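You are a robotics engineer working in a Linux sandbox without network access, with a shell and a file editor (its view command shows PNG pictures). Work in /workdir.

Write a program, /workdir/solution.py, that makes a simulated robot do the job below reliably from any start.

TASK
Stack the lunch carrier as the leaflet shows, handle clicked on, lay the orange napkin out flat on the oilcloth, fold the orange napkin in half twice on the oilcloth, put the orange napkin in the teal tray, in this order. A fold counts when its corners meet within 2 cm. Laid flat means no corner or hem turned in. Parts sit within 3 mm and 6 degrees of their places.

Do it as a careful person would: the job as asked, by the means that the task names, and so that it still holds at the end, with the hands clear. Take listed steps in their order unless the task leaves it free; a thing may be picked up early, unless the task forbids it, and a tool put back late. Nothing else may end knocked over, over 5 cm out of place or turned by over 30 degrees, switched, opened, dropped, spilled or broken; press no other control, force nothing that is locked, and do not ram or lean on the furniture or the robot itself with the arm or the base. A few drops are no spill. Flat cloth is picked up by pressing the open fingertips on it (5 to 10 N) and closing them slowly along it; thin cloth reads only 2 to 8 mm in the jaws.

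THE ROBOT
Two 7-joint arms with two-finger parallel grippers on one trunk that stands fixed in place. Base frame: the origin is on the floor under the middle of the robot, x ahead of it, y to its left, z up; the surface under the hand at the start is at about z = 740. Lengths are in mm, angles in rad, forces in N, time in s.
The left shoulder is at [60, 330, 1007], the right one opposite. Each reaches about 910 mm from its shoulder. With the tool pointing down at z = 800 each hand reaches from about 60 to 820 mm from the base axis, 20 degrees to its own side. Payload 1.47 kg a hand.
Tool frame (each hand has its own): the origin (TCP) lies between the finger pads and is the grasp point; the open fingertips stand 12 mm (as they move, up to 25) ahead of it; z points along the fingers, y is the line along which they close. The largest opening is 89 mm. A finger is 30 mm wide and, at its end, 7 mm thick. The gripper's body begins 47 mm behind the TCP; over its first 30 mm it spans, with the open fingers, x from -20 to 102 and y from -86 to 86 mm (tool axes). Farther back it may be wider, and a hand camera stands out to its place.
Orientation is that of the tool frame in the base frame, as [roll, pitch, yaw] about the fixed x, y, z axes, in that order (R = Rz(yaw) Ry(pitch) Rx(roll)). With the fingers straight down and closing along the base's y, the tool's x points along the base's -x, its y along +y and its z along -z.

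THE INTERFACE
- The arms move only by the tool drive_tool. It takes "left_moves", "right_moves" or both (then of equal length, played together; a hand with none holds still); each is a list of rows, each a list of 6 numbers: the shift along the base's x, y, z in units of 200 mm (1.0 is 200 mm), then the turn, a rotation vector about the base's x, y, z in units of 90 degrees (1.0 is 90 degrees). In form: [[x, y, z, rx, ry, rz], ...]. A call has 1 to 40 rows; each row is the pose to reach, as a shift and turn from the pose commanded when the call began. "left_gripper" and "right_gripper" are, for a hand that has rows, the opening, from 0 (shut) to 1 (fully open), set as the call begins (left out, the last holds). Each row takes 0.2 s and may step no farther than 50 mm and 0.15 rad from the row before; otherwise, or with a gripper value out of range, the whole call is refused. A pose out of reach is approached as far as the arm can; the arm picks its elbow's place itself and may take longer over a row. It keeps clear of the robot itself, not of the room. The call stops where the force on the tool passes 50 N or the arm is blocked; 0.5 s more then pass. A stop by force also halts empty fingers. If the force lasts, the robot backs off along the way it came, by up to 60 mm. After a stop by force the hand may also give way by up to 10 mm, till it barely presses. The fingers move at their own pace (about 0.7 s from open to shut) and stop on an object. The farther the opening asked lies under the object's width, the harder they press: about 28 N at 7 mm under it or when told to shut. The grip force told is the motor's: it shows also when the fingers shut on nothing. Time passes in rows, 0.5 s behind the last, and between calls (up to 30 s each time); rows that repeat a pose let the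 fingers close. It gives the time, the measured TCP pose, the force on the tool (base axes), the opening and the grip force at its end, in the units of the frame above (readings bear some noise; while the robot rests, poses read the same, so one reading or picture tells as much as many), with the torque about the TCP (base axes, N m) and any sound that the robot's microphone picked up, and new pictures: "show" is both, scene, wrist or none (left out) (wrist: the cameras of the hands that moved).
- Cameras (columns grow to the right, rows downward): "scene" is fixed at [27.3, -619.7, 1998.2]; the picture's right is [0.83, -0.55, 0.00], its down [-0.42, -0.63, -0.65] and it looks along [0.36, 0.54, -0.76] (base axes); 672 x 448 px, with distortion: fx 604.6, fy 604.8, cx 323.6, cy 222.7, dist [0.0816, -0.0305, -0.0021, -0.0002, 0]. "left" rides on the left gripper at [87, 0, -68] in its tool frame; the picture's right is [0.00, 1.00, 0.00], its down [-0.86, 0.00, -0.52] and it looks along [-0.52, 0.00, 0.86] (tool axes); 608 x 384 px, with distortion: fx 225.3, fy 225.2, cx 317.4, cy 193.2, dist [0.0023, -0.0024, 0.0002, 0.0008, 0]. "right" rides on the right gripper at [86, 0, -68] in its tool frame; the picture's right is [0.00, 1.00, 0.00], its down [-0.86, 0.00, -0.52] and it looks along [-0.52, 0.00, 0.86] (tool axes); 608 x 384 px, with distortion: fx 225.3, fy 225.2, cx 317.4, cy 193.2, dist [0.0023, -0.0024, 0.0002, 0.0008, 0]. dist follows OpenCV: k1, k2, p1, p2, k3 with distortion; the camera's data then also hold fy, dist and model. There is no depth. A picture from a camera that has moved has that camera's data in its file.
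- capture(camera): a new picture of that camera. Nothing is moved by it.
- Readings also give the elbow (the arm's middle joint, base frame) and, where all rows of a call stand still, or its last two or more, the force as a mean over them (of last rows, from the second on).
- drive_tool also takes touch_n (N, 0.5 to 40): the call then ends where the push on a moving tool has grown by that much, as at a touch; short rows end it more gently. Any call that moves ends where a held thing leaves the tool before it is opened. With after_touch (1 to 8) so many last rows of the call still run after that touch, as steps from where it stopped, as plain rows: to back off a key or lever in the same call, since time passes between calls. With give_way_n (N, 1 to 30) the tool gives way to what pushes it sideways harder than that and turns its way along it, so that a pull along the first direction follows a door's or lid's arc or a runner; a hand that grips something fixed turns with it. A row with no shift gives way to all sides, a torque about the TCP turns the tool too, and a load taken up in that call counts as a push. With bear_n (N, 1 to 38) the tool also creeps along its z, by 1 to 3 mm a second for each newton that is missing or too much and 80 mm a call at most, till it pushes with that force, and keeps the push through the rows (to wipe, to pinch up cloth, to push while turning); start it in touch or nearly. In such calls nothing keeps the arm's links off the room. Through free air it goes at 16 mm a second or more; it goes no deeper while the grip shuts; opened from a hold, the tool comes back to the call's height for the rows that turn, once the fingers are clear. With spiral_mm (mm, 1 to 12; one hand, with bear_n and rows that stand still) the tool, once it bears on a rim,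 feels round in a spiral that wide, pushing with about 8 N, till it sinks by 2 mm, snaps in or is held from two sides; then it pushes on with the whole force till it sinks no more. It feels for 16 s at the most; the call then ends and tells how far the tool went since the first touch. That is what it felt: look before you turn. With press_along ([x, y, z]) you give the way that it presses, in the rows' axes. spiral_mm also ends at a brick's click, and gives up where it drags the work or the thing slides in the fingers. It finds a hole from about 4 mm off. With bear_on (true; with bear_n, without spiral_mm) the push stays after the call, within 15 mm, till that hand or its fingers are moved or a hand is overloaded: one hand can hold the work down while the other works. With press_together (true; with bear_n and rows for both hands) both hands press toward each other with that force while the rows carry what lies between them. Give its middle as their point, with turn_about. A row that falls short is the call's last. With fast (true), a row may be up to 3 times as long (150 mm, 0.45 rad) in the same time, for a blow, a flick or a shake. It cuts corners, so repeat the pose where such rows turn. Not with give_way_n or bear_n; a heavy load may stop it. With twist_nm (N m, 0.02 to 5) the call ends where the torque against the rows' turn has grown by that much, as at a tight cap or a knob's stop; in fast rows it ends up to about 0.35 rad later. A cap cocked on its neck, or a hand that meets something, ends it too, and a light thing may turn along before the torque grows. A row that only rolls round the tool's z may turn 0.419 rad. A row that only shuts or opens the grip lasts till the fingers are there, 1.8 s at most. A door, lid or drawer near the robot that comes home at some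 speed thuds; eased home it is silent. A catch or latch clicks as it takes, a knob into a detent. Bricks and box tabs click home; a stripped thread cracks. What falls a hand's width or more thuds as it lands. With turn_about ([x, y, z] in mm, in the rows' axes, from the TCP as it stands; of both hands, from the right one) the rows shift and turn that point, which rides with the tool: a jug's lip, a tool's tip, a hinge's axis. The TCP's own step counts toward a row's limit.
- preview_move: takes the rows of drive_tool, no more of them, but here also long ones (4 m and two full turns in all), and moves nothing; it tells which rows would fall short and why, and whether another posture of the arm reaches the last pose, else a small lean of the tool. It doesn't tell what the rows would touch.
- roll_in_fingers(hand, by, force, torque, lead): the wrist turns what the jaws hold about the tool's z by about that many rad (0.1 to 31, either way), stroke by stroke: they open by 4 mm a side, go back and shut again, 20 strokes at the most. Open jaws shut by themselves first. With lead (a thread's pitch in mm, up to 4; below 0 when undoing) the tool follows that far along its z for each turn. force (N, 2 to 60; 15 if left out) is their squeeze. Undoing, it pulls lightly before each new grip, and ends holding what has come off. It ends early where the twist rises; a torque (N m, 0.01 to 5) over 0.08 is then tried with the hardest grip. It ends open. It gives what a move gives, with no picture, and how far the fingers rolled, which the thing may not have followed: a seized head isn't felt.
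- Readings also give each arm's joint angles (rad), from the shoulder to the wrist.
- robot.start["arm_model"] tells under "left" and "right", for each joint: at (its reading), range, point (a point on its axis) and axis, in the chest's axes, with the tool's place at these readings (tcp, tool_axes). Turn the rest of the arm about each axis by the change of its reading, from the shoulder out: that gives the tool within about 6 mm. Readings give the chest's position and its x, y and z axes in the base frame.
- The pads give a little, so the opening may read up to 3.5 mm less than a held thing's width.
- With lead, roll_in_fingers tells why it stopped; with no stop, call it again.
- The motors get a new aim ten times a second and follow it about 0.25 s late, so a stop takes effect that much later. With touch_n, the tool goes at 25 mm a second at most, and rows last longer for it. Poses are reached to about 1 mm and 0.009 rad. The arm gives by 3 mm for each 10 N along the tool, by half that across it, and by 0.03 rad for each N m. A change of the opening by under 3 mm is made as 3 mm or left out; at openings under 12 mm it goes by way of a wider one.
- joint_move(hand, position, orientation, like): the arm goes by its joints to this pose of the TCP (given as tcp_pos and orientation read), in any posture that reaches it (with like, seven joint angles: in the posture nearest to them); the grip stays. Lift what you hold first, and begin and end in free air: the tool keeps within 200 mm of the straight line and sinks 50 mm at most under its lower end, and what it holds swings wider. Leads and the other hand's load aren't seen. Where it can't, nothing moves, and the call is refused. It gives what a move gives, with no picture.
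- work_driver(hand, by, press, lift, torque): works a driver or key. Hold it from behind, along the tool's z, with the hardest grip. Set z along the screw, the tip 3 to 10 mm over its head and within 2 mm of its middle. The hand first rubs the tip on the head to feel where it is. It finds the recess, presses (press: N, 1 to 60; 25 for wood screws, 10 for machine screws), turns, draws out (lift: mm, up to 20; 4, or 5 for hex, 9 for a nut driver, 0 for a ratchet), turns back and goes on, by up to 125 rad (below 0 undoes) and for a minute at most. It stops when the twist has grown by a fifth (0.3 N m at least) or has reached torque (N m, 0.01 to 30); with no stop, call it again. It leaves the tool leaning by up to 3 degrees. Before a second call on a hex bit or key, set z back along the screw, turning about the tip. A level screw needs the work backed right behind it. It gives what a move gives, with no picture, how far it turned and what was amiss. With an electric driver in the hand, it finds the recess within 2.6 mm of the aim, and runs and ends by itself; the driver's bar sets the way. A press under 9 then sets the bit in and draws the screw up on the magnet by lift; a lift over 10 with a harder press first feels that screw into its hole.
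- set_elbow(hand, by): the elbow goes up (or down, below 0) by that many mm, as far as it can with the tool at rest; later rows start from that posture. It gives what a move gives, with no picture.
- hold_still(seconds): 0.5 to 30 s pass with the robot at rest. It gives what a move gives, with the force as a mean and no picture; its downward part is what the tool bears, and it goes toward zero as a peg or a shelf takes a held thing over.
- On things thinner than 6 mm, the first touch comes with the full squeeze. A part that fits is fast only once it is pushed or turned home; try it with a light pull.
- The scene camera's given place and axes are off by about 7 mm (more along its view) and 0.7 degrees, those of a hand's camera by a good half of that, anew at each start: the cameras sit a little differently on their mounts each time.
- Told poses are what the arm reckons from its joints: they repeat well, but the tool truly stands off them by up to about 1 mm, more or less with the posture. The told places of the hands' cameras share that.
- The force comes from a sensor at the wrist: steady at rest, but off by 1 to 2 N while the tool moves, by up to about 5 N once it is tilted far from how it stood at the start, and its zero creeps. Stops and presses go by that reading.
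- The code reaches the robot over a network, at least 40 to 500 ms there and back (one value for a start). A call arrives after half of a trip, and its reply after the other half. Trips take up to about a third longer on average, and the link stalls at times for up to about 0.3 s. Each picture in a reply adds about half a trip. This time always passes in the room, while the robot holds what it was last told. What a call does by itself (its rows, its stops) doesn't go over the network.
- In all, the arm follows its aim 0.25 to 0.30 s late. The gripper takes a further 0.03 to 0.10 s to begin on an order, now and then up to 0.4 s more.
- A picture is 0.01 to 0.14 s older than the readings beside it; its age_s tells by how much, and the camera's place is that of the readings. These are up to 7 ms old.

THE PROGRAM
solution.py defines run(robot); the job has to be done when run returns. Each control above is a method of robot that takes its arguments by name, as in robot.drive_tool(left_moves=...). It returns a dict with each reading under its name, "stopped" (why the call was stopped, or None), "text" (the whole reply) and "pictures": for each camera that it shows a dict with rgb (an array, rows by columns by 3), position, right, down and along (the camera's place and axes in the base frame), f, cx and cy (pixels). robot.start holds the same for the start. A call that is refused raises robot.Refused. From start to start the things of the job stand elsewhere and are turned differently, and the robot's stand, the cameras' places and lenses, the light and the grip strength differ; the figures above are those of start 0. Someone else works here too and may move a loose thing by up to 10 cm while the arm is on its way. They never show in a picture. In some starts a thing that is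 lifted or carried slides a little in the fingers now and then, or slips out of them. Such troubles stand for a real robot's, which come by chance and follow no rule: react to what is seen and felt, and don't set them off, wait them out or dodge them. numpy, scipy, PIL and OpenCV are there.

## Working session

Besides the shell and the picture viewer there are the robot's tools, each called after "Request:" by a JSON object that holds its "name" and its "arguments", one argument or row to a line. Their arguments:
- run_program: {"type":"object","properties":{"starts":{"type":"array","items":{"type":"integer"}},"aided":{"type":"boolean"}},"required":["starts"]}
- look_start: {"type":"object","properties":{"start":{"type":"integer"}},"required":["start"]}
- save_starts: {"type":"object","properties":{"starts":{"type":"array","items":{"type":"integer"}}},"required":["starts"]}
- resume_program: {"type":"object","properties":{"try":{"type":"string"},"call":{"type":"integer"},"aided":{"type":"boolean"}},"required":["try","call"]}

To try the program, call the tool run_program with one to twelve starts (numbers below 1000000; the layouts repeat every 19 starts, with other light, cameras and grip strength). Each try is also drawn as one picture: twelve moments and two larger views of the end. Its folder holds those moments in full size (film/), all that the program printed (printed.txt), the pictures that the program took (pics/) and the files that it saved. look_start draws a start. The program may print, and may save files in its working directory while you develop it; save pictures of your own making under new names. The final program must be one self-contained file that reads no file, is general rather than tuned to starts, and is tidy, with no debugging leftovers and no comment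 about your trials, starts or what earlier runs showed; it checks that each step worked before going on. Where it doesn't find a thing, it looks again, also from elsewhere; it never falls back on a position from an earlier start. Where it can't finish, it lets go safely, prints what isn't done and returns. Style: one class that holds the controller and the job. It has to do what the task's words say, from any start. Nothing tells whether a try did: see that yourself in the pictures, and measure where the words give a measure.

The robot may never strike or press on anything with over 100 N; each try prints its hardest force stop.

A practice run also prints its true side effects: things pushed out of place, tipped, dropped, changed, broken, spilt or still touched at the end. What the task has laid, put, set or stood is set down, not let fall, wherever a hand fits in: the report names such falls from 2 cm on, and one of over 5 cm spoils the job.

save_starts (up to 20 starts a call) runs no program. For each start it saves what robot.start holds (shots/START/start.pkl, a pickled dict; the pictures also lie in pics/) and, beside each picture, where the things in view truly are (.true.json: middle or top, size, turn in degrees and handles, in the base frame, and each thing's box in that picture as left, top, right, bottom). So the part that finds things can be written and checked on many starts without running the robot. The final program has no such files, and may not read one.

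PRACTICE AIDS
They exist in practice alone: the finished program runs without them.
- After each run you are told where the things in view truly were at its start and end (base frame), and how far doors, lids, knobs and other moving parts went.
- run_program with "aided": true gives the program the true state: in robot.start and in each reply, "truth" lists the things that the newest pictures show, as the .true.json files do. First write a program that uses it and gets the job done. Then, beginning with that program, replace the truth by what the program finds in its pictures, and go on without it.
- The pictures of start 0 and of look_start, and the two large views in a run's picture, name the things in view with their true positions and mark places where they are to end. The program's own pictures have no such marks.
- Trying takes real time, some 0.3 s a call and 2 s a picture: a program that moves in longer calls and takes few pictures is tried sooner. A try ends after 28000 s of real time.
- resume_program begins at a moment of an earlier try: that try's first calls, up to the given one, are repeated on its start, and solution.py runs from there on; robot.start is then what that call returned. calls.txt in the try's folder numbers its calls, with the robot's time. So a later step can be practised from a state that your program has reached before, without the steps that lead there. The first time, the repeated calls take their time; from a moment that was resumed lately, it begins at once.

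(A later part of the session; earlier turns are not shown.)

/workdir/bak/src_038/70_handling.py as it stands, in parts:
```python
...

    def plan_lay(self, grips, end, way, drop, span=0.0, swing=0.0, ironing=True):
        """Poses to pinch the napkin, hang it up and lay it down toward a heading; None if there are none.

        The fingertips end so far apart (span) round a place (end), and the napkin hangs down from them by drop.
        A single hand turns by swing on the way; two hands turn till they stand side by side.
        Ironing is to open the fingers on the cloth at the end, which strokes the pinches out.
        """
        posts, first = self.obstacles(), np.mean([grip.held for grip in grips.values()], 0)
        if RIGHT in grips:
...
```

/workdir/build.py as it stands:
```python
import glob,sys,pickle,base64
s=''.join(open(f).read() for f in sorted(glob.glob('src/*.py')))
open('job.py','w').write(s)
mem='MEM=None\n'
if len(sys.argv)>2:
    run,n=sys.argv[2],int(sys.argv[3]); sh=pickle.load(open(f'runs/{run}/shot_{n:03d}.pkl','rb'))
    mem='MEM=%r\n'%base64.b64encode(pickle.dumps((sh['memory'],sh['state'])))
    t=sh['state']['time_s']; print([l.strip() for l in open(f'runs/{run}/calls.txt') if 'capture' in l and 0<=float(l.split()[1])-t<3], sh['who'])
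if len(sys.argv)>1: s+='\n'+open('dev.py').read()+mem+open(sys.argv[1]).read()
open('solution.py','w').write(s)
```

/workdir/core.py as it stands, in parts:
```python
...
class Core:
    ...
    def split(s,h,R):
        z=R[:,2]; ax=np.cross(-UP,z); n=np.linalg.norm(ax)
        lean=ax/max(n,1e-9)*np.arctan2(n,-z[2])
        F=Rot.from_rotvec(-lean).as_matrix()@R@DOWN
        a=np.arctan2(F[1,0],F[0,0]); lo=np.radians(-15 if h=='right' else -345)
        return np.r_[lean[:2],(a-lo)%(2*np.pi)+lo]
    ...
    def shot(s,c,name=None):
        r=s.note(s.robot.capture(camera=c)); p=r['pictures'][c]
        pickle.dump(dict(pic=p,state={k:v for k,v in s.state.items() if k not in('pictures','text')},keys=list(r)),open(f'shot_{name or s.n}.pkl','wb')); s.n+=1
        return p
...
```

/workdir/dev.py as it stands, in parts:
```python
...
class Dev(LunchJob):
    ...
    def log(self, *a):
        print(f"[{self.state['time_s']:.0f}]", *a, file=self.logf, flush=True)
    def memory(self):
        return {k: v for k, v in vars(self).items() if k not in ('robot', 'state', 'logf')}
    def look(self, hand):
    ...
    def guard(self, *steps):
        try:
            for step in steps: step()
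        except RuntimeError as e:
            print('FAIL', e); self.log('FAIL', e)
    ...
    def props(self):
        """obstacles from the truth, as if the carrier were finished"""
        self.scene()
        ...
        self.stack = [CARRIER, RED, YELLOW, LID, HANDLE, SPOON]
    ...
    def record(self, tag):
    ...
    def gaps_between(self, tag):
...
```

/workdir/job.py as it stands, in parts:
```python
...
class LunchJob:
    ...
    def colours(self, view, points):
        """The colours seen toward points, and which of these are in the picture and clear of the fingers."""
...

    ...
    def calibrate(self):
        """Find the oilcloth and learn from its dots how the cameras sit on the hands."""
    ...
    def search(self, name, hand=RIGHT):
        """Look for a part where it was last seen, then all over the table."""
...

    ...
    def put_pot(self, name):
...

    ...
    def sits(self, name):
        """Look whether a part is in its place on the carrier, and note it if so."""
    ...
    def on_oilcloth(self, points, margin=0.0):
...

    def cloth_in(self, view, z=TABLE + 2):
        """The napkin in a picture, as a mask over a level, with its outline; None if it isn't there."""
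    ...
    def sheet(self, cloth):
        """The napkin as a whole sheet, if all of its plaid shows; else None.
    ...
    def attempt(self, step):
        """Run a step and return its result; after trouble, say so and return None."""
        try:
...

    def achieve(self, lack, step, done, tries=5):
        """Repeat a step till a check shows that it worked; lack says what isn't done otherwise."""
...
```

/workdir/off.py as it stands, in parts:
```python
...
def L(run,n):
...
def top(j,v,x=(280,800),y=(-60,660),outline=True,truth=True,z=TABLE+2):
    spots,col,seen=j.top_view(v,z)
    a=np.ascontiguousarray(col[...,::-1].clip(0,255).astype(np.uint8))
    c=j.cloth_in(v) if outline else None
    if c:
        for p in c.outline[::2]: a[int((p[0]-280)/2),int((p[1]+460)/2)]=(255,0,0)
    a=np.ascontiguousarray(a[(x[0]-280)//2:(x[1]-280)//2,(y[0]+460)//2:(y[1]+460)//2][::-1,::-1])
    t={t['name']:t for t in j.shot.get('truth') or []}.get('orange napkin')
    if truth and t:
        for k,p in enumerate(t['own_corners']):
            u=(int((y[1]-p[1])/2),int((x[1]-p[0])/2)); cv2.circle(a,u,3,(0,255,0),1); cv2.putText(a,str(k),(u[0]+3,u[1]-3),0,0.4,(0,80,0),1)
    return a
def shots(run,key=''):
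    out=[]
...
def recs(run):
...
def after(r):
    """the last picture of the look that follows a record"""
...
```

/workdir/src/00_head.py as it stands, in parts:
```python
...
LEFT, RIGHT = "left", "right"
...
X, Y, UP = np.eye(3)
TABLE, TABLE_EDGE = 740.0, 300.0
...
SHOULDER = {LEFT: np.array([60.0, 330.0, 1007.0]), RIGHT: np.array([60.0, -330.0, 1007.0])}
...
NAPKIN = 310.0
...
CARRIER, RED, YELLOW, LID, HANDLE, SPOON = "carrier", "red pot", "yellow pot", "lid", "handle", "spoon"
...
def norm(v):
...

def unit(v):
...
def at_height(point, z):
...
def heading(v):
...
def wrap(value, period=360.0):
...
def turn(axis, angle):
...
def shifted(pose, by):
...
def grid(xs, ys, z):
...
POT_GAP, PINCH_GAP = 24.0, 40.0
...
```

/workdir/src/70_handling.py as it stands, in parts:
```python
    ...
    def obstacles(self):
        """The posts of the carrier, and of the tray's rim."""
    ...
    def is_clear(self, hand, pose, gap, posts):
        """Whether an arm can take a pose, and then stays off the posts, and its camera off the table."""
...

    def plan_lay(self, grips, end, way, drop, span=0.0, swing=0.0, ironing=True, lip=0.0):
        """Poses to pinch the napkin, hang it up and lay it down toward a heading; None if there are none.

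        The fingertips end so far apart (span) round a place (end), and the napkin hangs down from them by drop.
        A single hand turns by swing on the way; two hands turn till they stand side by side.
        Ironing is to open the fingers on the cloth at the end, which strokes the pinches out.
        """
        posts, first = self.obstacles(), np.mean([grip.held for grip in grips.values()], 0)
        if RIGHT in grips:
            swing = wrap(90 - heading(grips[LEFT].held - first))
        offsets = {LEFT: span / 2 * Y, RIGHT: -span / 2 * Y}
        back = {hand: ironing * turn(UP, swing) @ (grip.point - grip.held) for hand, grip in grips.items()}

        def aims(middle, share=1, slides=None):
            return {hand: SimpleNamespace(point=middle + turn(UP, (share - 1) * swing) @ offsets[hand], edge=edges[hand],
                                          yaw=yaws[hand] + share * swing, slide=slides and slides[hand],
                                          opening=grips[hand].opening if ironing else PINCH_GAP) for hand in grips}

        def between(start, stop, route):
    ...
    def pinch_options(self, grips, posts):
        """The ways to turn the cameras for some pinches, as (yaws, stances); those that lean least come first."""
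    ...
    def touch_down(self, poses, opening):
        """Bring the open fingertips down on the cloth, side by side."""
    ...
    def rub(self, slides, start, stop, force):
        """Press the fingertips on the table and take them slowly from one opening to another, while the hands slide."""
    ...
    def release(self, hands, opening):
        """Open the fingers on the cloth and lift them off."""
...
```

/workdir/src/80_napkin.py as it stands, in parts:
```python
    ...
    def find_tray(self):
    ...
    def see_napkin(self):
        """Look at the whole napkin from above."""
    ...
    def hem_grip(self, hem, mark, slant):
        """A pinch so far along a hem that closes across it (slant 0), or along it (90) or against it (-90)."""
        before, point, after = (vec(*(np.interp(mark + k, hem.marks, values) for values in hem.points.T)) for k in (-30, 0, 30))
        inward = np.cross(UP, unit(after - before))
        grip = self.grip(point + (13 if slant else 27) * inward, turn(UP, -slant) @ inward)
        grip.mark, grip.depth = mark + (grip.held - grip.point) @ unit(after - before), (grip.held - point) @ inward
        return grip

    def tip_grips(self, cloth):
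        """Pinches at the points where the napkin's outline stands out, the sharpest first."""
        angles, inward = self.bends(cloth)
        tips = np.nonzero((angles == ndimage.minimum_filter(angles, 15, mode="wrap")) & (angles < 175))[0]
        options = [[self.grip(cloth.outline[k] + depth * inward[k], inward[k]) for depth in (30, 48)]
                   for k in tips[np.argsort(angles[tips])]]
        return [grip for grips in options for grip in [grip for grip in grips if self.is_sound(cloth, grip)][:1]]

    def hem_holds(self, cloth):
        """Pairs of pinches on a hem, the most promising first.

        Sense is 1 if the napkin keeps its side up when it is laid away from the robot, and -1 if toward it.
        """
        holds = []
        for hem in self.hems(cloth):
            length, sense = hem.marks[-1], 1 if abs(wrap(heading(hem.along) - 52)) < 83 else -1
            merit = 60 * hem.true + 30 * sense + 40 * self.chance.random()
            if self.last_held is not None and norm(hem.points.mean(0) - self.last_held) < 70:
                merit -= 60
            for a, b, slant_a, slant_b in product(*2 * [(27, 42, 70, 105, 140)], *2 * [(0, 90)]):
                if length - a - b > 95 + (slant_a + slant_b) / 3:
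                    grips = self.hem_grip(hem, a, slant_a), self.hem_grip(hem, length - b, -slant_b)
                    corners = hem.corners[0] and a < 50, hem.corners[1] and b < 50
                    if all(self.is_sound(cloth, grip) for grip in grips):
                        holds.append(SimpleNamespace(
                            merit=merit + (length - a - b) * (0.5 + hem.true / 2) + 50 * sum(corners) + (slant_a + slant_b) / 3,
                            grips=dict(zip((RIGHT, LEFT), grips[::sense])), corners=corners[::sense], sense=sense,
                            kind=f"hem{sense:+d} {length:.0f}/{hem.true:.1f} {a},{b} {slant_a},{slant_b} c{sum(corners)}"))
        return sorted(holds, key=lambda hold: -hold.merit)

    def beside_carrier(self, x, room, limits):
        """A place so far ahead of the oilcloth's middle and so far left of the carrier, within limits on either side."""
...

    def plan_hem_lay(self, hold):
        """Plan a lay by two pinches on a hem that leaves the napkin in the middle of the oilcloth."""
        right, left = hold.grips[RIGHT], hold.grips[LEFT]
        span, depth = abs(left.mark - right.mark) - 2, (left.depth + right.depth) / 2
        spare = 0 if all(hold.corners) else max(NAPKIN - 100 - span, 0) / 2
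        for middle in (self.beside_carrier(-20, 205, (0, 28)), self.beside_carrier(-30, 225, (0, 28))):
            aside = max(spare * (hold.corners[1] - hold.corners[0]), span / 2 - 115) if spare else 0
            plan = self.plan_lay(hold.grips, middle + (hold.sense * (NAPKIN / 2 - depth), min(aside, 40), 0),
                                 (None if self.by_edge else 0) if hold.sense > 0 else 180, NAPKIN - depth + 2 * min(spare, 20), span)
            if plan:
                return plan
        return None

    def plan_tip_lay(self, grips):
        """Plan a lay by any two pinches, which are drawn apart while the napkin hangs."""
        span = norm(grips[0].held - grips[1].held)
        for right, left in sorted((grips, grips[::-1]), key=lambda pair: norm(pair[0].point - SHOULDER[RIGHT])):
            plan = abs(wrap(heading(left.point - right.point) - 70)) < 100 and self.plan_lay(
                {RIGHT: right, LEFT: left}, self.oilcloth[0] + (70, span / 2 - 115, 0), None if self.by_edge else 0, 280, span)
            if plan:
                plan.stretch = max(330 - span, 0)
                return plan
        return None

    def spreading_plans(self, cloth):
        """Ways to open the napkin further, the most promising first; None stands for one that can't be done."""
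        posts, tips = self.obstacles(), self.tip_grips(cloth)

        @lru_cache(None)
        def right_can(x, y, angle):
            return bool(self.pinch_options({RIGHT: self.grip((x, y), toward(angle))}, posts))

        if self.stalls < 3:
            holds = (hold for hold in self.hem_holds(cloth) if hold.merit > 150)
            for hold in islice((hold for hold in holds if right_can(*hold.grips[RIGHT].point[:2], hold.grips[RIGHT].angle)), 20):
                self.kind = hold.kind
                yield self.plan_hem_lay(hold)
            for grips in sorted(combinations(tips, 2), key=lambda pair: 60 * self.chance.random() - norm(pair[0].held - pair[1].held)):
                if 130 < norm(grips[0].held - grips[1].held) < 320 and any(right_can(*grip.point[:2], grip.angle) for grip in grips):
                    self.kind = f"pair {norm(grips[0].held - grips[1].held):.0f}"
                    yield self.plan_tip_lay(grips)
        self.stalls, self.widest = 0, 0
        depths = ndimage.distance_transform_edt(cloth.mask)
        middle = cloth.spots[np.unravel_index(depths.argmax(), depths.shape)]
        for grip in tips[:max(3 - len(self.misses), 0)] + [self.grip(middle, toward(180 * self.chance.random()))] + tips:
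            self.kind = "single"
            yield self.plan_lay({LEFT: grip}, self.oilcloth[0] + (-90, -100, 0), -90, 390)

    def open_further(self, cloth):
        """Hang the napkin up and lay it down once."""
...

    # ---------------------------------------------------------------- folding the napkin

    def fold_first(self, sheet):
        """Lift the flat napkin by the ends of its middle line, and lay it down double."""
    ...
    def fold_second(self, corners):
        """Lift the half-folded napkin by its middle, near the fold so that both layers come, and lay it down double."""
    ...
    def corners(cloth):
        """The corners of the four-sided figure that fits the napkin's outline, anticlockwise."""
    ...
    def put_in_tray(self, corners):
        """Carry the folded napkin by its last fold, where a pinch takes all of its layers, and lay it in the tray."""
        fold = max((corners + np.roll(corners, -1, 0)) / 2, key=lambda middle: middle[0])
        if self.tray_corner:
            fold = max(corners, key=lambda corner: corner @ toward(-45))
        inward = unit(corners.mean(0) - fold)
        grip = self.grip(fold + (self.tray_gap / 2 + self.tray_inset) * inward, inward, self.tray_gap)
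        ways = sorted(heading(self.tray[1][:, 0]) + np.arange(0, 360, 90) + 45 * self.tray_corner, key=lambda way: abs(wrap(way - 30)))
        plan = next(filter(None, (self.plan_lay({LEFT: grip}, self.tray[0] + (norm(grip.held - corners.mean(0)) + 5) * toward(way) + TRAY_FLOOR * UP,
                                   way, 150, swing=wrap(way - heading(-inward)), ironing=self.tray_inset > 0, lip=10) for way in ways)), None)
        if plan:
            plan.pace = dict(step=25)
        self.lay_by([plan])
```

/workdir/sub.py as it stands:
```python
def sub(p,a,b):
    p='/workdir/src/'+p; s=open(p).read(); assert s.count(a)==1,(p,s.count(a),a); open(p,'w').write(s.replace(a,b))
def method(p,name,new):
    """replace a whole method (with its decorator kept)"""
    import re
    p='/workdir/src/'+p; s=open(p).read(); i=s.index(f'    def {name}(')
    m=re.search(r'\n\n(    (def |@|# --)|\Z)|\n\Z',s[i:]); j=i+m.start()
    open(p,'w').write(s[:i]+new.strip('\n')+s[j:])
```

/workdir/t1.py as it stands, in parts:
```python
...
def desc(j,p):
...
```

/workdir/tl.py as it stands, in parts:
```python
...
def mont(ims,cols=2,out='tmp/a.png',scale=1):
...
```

Request:
{"name": "resume_program", "arguments": {
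  "try": "029_start6",
  "call": 221,
  "aided": true
}}

```text
start 6: the program crashed; ended at 368 s after 2 calls; force stops 0; side effects: none; picture: runs/039_start6/film.png
truly, at the start (base frame, mm): lunch carrier middle [548.0, -13.0, 835.0], turned -88.0 degrees; red lunch pot middle [391.0, -13.0, 767.0], turned -91.0 degrees; yellow lunch pot middle [700.0, -21.0, 767.0], turned -85.0 degrees; carrier lid middle [385.0, -178.0, 754.0], turned -93.0 degrees; lunch spoon middle [677.0, -214.0, 746.0], turned 94.0 degrees; carrier handle middle [663.0, -146.0, 755.0], turned 8.0 degrees; orange napkin middle [472.0, 577.0, 762.0], its own corners [[507.0, 579.0, 741.0], [477.0, 460.0, 741.0], [522.0, 566.0, 766.0], [403.0, 708.0, 754.0]], 20% lying open; oilcloth top [540.0, 270.0, 740.0], turned -90.0 degrees; lunch tray top [690.0, 590.0, 744.0], turned -90.0 degrees; red stave middle [568.0, -317.0, 814.0], turned -90.0 degrees; blue stave middle [614.0, -317.0, 814.0], turned -90.0 degrees
truly, at the end (base frame, mm): lunch carrier middle [548.0, -13.0, 835.0], turned -88.0 degrees; red lunch pot middle [391.0, -13.0, 767.0], turned -91.0 degrees; yellow lunch pot middle [700.0, -21.0, 767.0], turned -85.0 degrees; carrier lid middle [385.0, -178.0, 754.0], turned -93.0 degrees; lunch spoon middle [677.0, -214.0, 746.0], turned 94.0 degrees; carrier handle middle [663.0, -146.0, 755.0], turned 8.0 degrees; orange napkin middle [493.0, 285.0, 742.0], its own corners [[428.0, 446.0, 741.0], [421.0, 438.0, 744.0], [418.0, 127.0, 741.0], [421.0, 130.0, 741.0]], 50% lying open; oilcloth top [540.0, 270.0, 740.0], turned -90.0 degrees; lunch tray top [690.0, 590.0, 744.0], turned -90.0 degrees; white stave middle [568.0, -473.0, 814.0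], turned -90.0 degrees; blue stave middle [568.0, -395.0, 814.0], turned -90.0 degrees; tension hoop middle [444.0, -383.0, 748.0], turned -60.0 degrees; white stave middle [614.0, -395.0, 814.0], turned -90.0 degrees; red stave middle [568.0, -317.0, 814.0], turned -90.0 degrees; blue stave middle [614.0, -317.0, 814.0], turned -90.0 degrees; red stave middle [660.0, -395.0, 814.0], turned -90.0 degrees
Traceback (most recent call last):
  File "solution.py", line 1958, in run
    c=j.see_napkin(); corners('before'); j.attempt(lambda:j.fold_second(j.corners(c))); print(j.gaps_between('f2'))
  File "solution.py", line 1646, in see_napkin
    cloth = self.cloth_in(self.look_down(target, height))
                          ~~~~~~~~~~~~~~^^^^^^^^^^^^^^^^
  File "solution.py", line 1628, in look_down
    return self.look_at(LEFT, at_height(target, TABLE) - (height - 670) / 3 * X, height, facing(180, 17), gap=0)
           ~~~~~~~~~~~~^^^^^^^^^^^^^^^^^^^^^^^^^^^^^^^^^^^^^^^^^^^^^^^^^^^^^^^^^^^^^^^^^^^^^^^^^^^^^^^^^^^^^^^^^
  File "solution.py", line 458, in look_at
    return self.look(hand)
           ~~~~~~~~~^^^^^^
  File "solution.py", line 1877, in look
    pickle.dump(dict(pic=pic, hand=hand, who=who, memory=self.memory(), truth=r.get('truth'), state={k: v for k, v in self.state.items() if k not in ('pictures', 'text', 'truth')}), open(f'shot_{self.count:03d}.pkl', 'wb'))
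    ~~~~~~~~~~~^^^^^^^^^^^^^^^^^^^^^^^^^^^^^^^^^^^^^^^^^^^^^^^^^^^^^^^^^^^^^^^^^^^^^^^^^^^^^^^^^^^^^^^^^^^^^^^^^^^^^^^^^^^^^^^^^^^^^^^^^^^^^^^^^^^^^^^^^^^^^^^^^^^^^^^^^^^^^^^^^^^^^^^^^^^^^^^^^^^^^^^^^^^^^^^^^^^^^^^^^^^^^^^^
AttributeError: Can't get local object 'run.<locals>.follow'
```

```bash
cd /workdir; sed -i "s/if k not in ('robot', 'state', 'logf')}/if k not in ('robot', 'state', 'logf') and not callable(v)}/" dev.py; python build.py x_f2.py 029_start6 2
```

```text
['221 366.2 s capture'] see_napkin/look_down/look_at
```

Request:
{"name": "resume_program", "arguments": {
  "try": "029_start6",
  "call": 221,
  "aided": true
}}

```text
start 6: the program ran to its end; ended at 447 s after 48 calls; force stops 0; side effects: none; picture: runs/040_start6/film.png
truly, at the start (base frame, mm): lunch carrier middle [548.0, -13.0, 835.0], turned -88.0 degrees; red lunch pot middle [391.0, -13.0, 767.0], turned -91.0 degrees; yellow lunch pot middle [700.0, -21.0, 767.0], turned -85.0 degrees; carrier lid middle [385.0, -178.0, 754.0], turned -93.0 degrees; lunch spoon middle [677.0, -214.0, 746.0], turned 94.0 degrees; carrier handle middle [663.0, -146.0, 755.0], turned 8.0 degrees; orange napkin middle [472.0, 577.0, 762.0], its own corners [[507.0, 579.0, 741.0], [477.0, 460.0, 741.0], [522.0, 566.0, 766.0], [403.0, 708.0, 754.0]], 20% lying open; oilcloth top [540.0, 270.0, 740.0], turned -90.0 degrees; lunch tray top [690.0, 590.0, 744.0], turned -90.0 degrees; red stave middle [568.0, -317.0, 814.0], turned -90.0 degrees; blue stave middle [614.0, -317.0, 814.0], turned -90.0 degrees
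truly, at the end (base frame, mm): lunch carrier middle [548.0, -13.0, 835.0], turned -88.0 degrees; red lunch pot middle [391.0, -13.0, 767.0], turned -91.0 degrees; yellow lunch pot middle [700.0, -21.0, 767.0], turned -85.0 degrees; carrier lid middle [385.0, -178.0, 754.0], turned -93.0 degrees; lunch spoon middle [677.0, -214.0, 746.0], turned 94.0 degrees; carrier handle middle [663.0, -146.0, 755.0], turned 8.0 degrees; orange napkin middle [696.0, 592.0, 750.0], its own corners [[634.0, 669.0, 746.0], [639.0, 669.0, 745.0], [627.0, 671.0, 751.0], [620.0, 664.0, 745.0]], 24% lying open; oilcloth top [540.0, 270.0, 740.0], turned -90.0 degrees; lunch tray top [690.0, 590.0, 744.0], turned -90.0 degrees; white stave middle [568.0, -473.0, 814.0], turned -90.0 degrees; blue stave middle [568.0, -395.0, 814.0], turned -90.0 degrees; tension hoop middle [444.0, -383.0, 748.0], turned -60.0 degrees; white stave middle [614.0, -395.0, 814.0], turned -90.0 degrees; red stave middle [568.0, -317.0, 814.0], turned -90.0 degrees; teal tray middle [690.0, 590.0, 755.0], turned -90.0 degrees; blue stave middle [614.0, -317.0, 814.0], turned -90.0 degrees
before [[6, 161, -1], [-1, 153, 2], [-4, -158, -1], [-1, -155, -1]] [  25.    5. -359.]
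hang [[6, -2, -5], [15, 8, 4], [-14, -10, 2], [-7, 4, -1]] [   3.   46. -184.]
down [[0, -1, -1], [2, 6, -2], [2, -5, 5], [-3, 0, -1]] [-157.   46.  -27.]
f2  l3.6/0 d [3,6,6,7,8,9] top 766 open 0.26 [[-118,64,2],[-116,71,1],[-117,64,8],[-121,65,3]]
hang [[1, 2, -5], [9, 0, -10], [-8, 2, 14], [-3, -3, 0]] [  -1.   87. -123.]
down [[3, 1, -1], [8, 2, -2], [-3, 1, 6], [-8, -5, -2]] [-89.  86. -29.]
tray  l6.1/1 d [5,8,11,13,14,19] top 770 open 0.24 [[94,399,6],[99,399,5],[87,401,11],[80,394,5]]
```

```bash
cd /workdir; cat >> off.py <<'E'
def close(items,k=2.6,half=150,cols=6):
    ims=[]
    for r,n in items:
        j,v=L(r,n); t={t['name']:t for t in j.shot.get('truth') or []}.get('orange napkin'); m=np.array(t['centre']) if t else j.napkin
        v.image=j.shot['pic']['rgb'].astype(np.float32); xx=(m[0]-half,m[0]+half); yy=(m[1]-half,m[1]+half)
        sp=grid(np.arange(xx[1],xx[0],-2/k),np.arange(yy[1],yy[0],-2/k),TABLE+5); col,_=j.colours(v,sp); a=np.ascontiguousarray((1.2*col[...,::-1]).clip(0,255).astype(np.uint8))
        for p in t['own_corners'] if t else []: cv2.circle(a,(int((yy[1]-p[1])*k/2),int((xx[1]-p[0])*k/2)),2,(0,255,0) if p[2]<743 else (255,255,0),-1)
        cv2.putText(a,f'{r}:{n}',(3,12),0,0.45,(255,255,255),1); ims.append(a)
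    mont(ims,min(cols,len(ims)))
E
python -c "
from off import *
close([('040_start6',n) for n in shots('040_start6')[1:]])"
```

```text
(no output)
```

View /workdir/tmp/a.png

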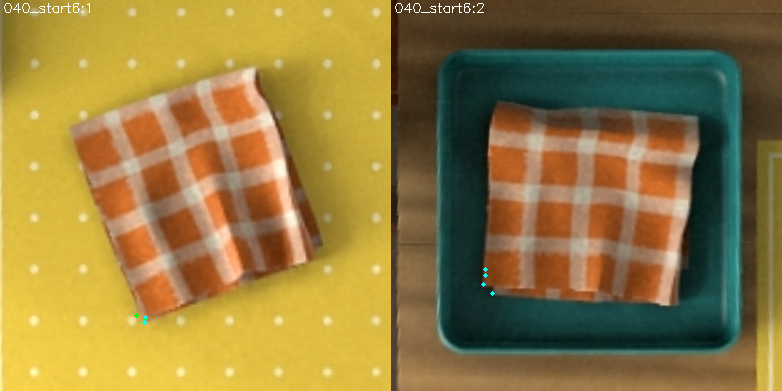

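```bash
cd /workdir; cat > e1.py <<'E'
from sub import *
sub('70_handling.py','span=0.0, swing=0.0, ironing=True, lip=0.0):','span=0.0, swing=0.0, ironing=True):')
sub('70_handling.py','''        offsets = {LEFT: span''','''        lip = max(grip.lip for grip in grips.values())
        offsets = {LEFT: span''')
method('80_napkin.py','grip','''
    def grip(point, closing, opening=PINCH_GAP, sliding=True, depth=0.0):
        """A pinch at a point so deep inside the napkin's edge, of which a lip will hang down.

        A hand that slides along its closing direction keeps the finger on that side in place.
        """
        point = at_height(point, TABLE)
        return SimpleNamespace(point=point, angle=heading(closing), opening=opening, lip=max(depth + 8 - opening / 2, 0),
                               held=point + sliding * opening / 2 * unit(closing))
''')
sub('80_napkin.py','''        grip = self.grip(point + (13 if slant else 27) * inward, turn(UP, -slant) @ inward)
''','''        depth = 13 if slant else self.deep
        grip = self.grip(point + depth * inward, turn(UP, -slant) @ inward, depth=depth)
''')
sub('80_napkin.py','depth * inward[k], inward[k]) for depth in (30, 48)]','depth * inward[k], inward[k], depth=depth) for depth in (38, 54)]')
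sub('80_napkin.py','*2 * [(27, 42, 70, 105, 140)]','*2 * [(30, 45, 70, 105, 140)]')
sub('80_napkin.py','+ 50 * sum(corners) + (slant_a + slant_b) / 3,','+ 50 * sum(corners) - (slant_a + slant_b) / 2,')
sub('80_napkin.py','''corners=corners[::sense], sense=sense,''','''sense=sense,
                            outboard=np.where(corners, (a, b), 45)[::sense][0],''')
sub('80_napkin.py','{a},{b} {slant_a},{slant_b} c{sum(corners)}"','c{sum(corners)} {a},{b} {slant_a},{slant_b} d{self.deep}"')
method('80_napkin.py','plan_hem_lay','''
    def plan_hem_lay(self, hold):
        """Plan a lay by two pinches on a hem that leaves the napkin as near to the oilcloth's middle as the arms allow."""
        right, left = hold.grips[RIGHT], hold.grips[LEFT]
        span, depth = abs(left.mark - right.mark) - 2, (left.depth + right.depth) / 2
        lays = [(1, x) for x in (-20, -45, -70, -110)]
        if hold.sense < 0 and not self.flip:
            lays = [(-1, -20), (-1, -45)] + lays
        for sense, x in lays:
            end = self.beside_carrier(x, 205, (-15, 28)) + (sense * (NAPKIN / 2 - depth), hold.outboard + (span - NAPKIN) / 2, 0)
            plan = self.plan_lay(hold.grips, end, None if sense > 0 else 180, NAPKIN - depth + 20, span, ironing=sense == hold.sense)
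            if plan:
                self.kind = self.kind[:5] + 'F' * (sense != hold.sense) + f'{x}' + self.kind[5:]
                return plan
        return None
''')
method('80_napkin.py','plan_tip_lay','''
    def plan_tip_lay(self, grips):
        """Plan a lay by any two pinches, which are drawn apart while the napkin hangs."""
        span, posts = norm(grips[0].held - grips[1].held), self.obstacles()
        end = at_height((TABLE_EDGE + 215, self.beside_carrier(0, 85, (-150, -90))[1] + span / 2), TABLE)
        for right, left in sorted((grips, grips[::-1]), key=lambda pair: norm(pair[0].point - SHOULDER[RIGHT])):
            plan = abs(wrap(heading(left.point - right.point) - 70)) < 100 and self.plan_lay(
                {RIGHT: right, LEFT: left}, end, None, 280, span)
            if plan:
                plan.stretch = max(330 - span, 0)
                if all(self.is_clear(LEFT, shifted(plan.landing[-1][LEFT], (30, share * plan.stretch, 0)), PINCH_GAP, posts)
                       for share in (0.5, 1)):
                    return plan
        return None
''')
sub('80_napkin.py','if hold.merit > 150)','if hold.merit > 110)')
sub('80_napkin.py','self.oilcloth[0] + (-90, -100, 0), -90, 390)','''at_height((430, self.beside_carrier(0, 85, (-130, -90))[1]), TABLE),
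                                -90 + 20 * self.chance.random(), 390)''')
sub('80_napkin.py','''    # ---------------------------------------------------------------- folding the napkin
''','''    def slide(self, middle, by, reach):
        """Press the open fingertips on the napkin, so far (reach) ahead of its middle, and draw it along the table."""
        grip = self.grip(middle + reach * unit(by), np.cross(UP, by), 76, sliding=False)
        grip.held = grip.point + by
        options = self.pinch_options({LEFT: grip}, self.obstacles())
        if not options:
            raise RuntimeError("the left hand can't get at the napkin")
        try:
            self.touch_down(options[0][1], grip.opening)
            self.rub({LEFT: by}, grip.opening, grip.opening, 4)
        finally:
            self.release([LEFT], grip.opening)
        self.napkin = middle + by

    # ---------------------------------------------------------------- folding the napkin
''')
sub('80_napkin.py','inward, inward, self.tray_gap)','inward, inward, self.tray_gap, depth=self.tray_gap / 2 + 2)')
sub('80_napkin.py',', ironing=self.tray_inset > 0, lip=10)',', ironing=self.tray_inset > 0)')
E
python e1.py; cat t6.py | head -20; cat > t8.py <<'E'
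from t1 import *
def fix(j):
    for k,v in vars(J()).items(): vars(j).setdefault(k,v)
    j.parts={CARRIER:j.parts[CARRIER]}; j.stalls=0
if __name__=='__main__':
 for run,idx in (('037_start2',(0,1,4,6,9,10,11,14)),('037_start1',(2,3,6,9)),('037_start4',(3,5,7,9,13)),('037_start16',(4,5,7,13)),('037_start9',(2,5,8))):
  for i in idx:
    r=recs(run)[i]; j,v=L(run,after(r)); c=j.cloth_in(v); fix(j); j.deep=55
    t=time.time(); p=next(filter(None,j.spreading_plans(c)),None)
    print(run[9:],r['tag'],r['open'],'%.1fs'%(time.time()-t),j.kind,p and desc(j,p))
E
sed -i 's/p\.rest/p.landing[-1]/g' t1.py; python t8.py
```

```text
from fk import *
import json,sys
def layouts():
    for k in range(19):
        f=glob.glob(f'shots/{k}/pics/*scene*true.json')[0]; T={t['name']:t for t in json.load(open(f))['things']}
        j=J(); O=vec(*T['oilcloth']['top']); c=T['lunch carrier']; j.oilcloth=O,np.eye(3); j.tray=O+(150,320,0),np.eye(3)
        j.parts[CARRIER]=at_height(c['centre'],TABLE),turn(UP,c['yaw']+180); j.stack=[CARRIER,RED,YELLOW,LID,HANDLE,SPOON]
        yield k,j
def arm(j,hand,pose):
    w=j.wrist(hand,pose); back=unit(SHOULDER[hand]-w); out=unit(np.cross(back,pose[1][:,2]))*np.sign(SHOULDER[hand][1])
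    return np.vstack([pose[0]-np.outer((150,200,247),pose[1][:,2]), w+np.outer(np.arange(0,300,40),back), w+62*out+np.outer((0,45,90,130),back)])
if __name__=='__main__':
  for k,j in layouts():
    O=j.oilcloth[0]; posts=j.obstacles(); row=[]
    for x,y in ((105,-160),(105,-130),(105,-100),(120,-160),(120,-130),(120,-100)):
        res=[]
        for sides in ((180,),range(120,300,15)):
            best=(-99,0,0)
            for lean in range(0,46,5):
                for side in sides:
2 1e 0.33 0.4s pair 169 pinch l0/r0 hang l10/r15 [-297  -35  340] rest l20/r0 [-29 -32  30]
2 2e 0.62 0.7s hem+1-70 230/0.8 c1 30,30 90,0 d55 pinch l20/r25 hang l20/r5 [-307  -46  347] rest l25/r20 [ 30 -44  32]
2 5e 0.51 0.3s hem-1-20 239/1.0 c2 30,30 0,0 d55 pinch l10/r5 hang l5/r40 [164 -39 314] rest l5/r0 [-100  -34   29]
2 7e 0.4 0.2s pair 246 pinch l0/r20 hang l5/r5 [-302   10  340] rest l0/r10 [-27  10  30]
2 10a 0.58 0.3s hem-1-20 271/1.0 c1 30,30 0,0 d55 pinch l10/r20 hang l10/r45 [165 -21 315] rest l15/r15 [-99 -15  32]
2 11a 0.56 0.4s hem-1-20 247/0.9 c1 45,30 0,0 d55 pinch l0/r40 hang l10/r45 [165 -36 315] rest l20/r25 [-100  -31   32]
2 12e 0.47 1.2s hem-1-20 234/0.8 c1 70,30 0,0 d55 pinch l0/r40 hang l10/r45 [166 -55 316] rest l20/r10 [-100  -46   31]
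2 15a 0.52 1.4s hem-1-20 239/1.0 c1 45,30 0,0 d55 pinch l0/r30 hang l5/r45 [166 -41 315] rest l5/r10 [-99 -34  30]
1 3e 0.47 0.4s hem-1-20 243/0.8 c0 70,30 0,0 d55 pinch l0/r30 hang l5/r45 [166 -43 315] rest l15/r10 [-99 -34  31]
1 4e 0.43 1.7s hem-1-45 235/0.8 c0 45,30 90,0 d55 pinch l0/r40 hang l5/r45 [142 -43 346] rest l15/r15 [-157  -39   32]
1 7a 0.51 0.4s hem-1-20 203/1.0 c1 30,30 0,0 d55 pinch l0/r35 hang l5/r40 [163 -54 314] rest l15/r10 [-100  -49   31]
1 10e 0.91 0.9s hem+1-110 289/1.0 c2 30,30 0,0 d55 pinch l10/r10 hang l5/r0 [-298  -14  314] rest l0/r0 [-29 -14  29]
4 4e 0.84 1.1s hem+1-110 305/0.9 c1 30,30 0,0 d55 pinch l10/r10 hang l5/r0 [-298   -5  314] rest l0/r0 [-29  -5  29]
4 6a 0.91 1.1s hem+1-70 308/1.0 c2 30,30 0,0 d55 pinch l0/r20 hang l5/r5 [-298    1  315] rest l0/r10 [10  0 30]
4 8e 0.8 0.3s hem-1-20 306/1.0 c2 30,30 0,0 d55 pinch l0/r0 hang l10/r45 [196 -10 313] rest l0/r0 [-100   -5   29]
4 10e 0.81 0.8s hem+1-110 310/1.0 c2 30,30 0,0 d55 pinch l10/r10 hang l5/r0 [-298   -2  314] rest l0/r0 [-29  -3  29]
4 14e 0.91 1.2s hem+1-70 263/1.0 c2 30,30 0,0 d55 pinch l0/r20 hang l5/r10 [-298  -21  315] rest l0/r10 [  9 -21  30]
16 5e 0.88 0.7s hem+1-45 305/1.0 c2 30,30 0,0 d55 pinch l10/r10 hang l10/r0 [-298   25  314] rest l5/r0 [35 25 29]
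16 6a 0.94 0.7s hem+1-45 299/1.0 c2 30,30 0,0 d55 pinch l15/r10 hang l10/r5 [-297   19  315] rest l15/r0 [35 22 30]
16 8e 0.83 0.7s hem-1-20 302/1.0 c2 30,30 0,0 d55 pinch l5/r15 hang l15/r45 [228  22 312] rest l0/r0 [-100   27   29]
16 14a 0.92 0.7s hem+1-70 270/1.0 c2 30,30 0,0 d55 pinch l20/r10 hang l10/r0 [-299    6  314] rest l0/r0 [ 9  5 29]
9 3a 0.35 0.3s pair 238 pinch l0/r5 hang l10/r5 [-297   18  340] rest l0/r25 [-27  16  31]
9 6e 0.38 0.8s hem+1-110 217/0.9 c0 30,30 0,0 d55 pinch l10/r5 hang l10/r5 [-298  -16  315] rest l10/r5 [-30 -15  30]
9 9e 0.26 1.2s single pinch l0 hang l0 [-216  406  449] rest l0 [-109 -102   29]
```

```bash
cd /workdir; python - <<'E'
from sub import *
sub('80_napkin.py','for x in (-20, -45, -70, -110)]','for x in (-20, -45, -62, -78, -110)]')
E
cat > x_par.py <<'E'
def run(robot):
    j=Dev(robot); j.loud=False
    rng=np.random.default_rng(int(abs(robot.start['left_tcp_pos'][0]*1000+robot.start['right_tcp_pos'][1]*77)))
    j.calibrate(); j.guard(lambda:j.search(CARRIER),lambda:j.search(YELLOW),lambda:j.achieve('red',lambda:j.put_pot(RED),lambda:j.sits(RED),2))
    j.props(); j.parts.pop(RED); j.find_tray(); out=[]; n=0
    def worst(k):
        c=np.array(j.T['orange napkin']['own_corners']); return sorted(norm(a-b) for a,b in combinations(c,2))[k]
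    def fold(tag,step,k):
        j.note=''; j.attempt(step); j.kind=tag; j.gaps_between(tag); out.append(f'{tag.split()[0]}:{worst(k):.0f}')
        c=j.see_napkin(); q=j.corners(c); j.log('QUAD',norm(q-np.roll(q,1,0)),'shot',j.count-1); return q,worst(k)
    def cycle():
        nonlocal n
        c=j.see_napkin(); s=j.sheet(c); share=4*c.mask.sum()/NAPKIN**2; j.note=''
        if s: j.log('SHEET',s.flaw,j.on_oilcloth(c.outline,-5).all(),'shot',j.count-1)
        flat=s and s.flaw<6.5; m=c.outline.mean(0)
        if flat and not j.on_oilcloth(c.outline,-3).all() or share>0.78 and c.outline[:,0].min()<TABLE_EDGE and j.kind!='slide':
            j.kind='slide'; j.attempt(lambda:j.slide(m,j.beside_carrier(-22,205,(0,15))-at_height(m,TABLE) if flat else 40*X,90)); j.record(f'{n}s'); return
        if not flat:
            j.deep=(30,42,55)[rng.integers(3)]; j.flip=rng.random()<0.2
            j.attempt(lambda:j.open_further(c)); n+=1; j.record(f'{n}'); return
        out.append(f'flat@{n}'); n=0
        q,e=fold('f1',lambda:j.fold_first(s),1)
        if e>35: return
        j.ahead=(0,5)[rng.integers(2)]
        q,e=fold(f'f2 {j.ahead}',lambda:j.fold_second(q),5)
        if e>45: return
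        j.find_tray()
        fold(f'tray',lambda:j.put_in_tray(q),5)
    while j.state['time_s']<900:
        try: cycle()
        except Exception as e:
            j.log('CRASH',traceback.format_exc()); out.append('crash '+repr(e)[:50]); break
    print(*out,n)
E
python build.py x_par.py
```

```text
(no output)
```

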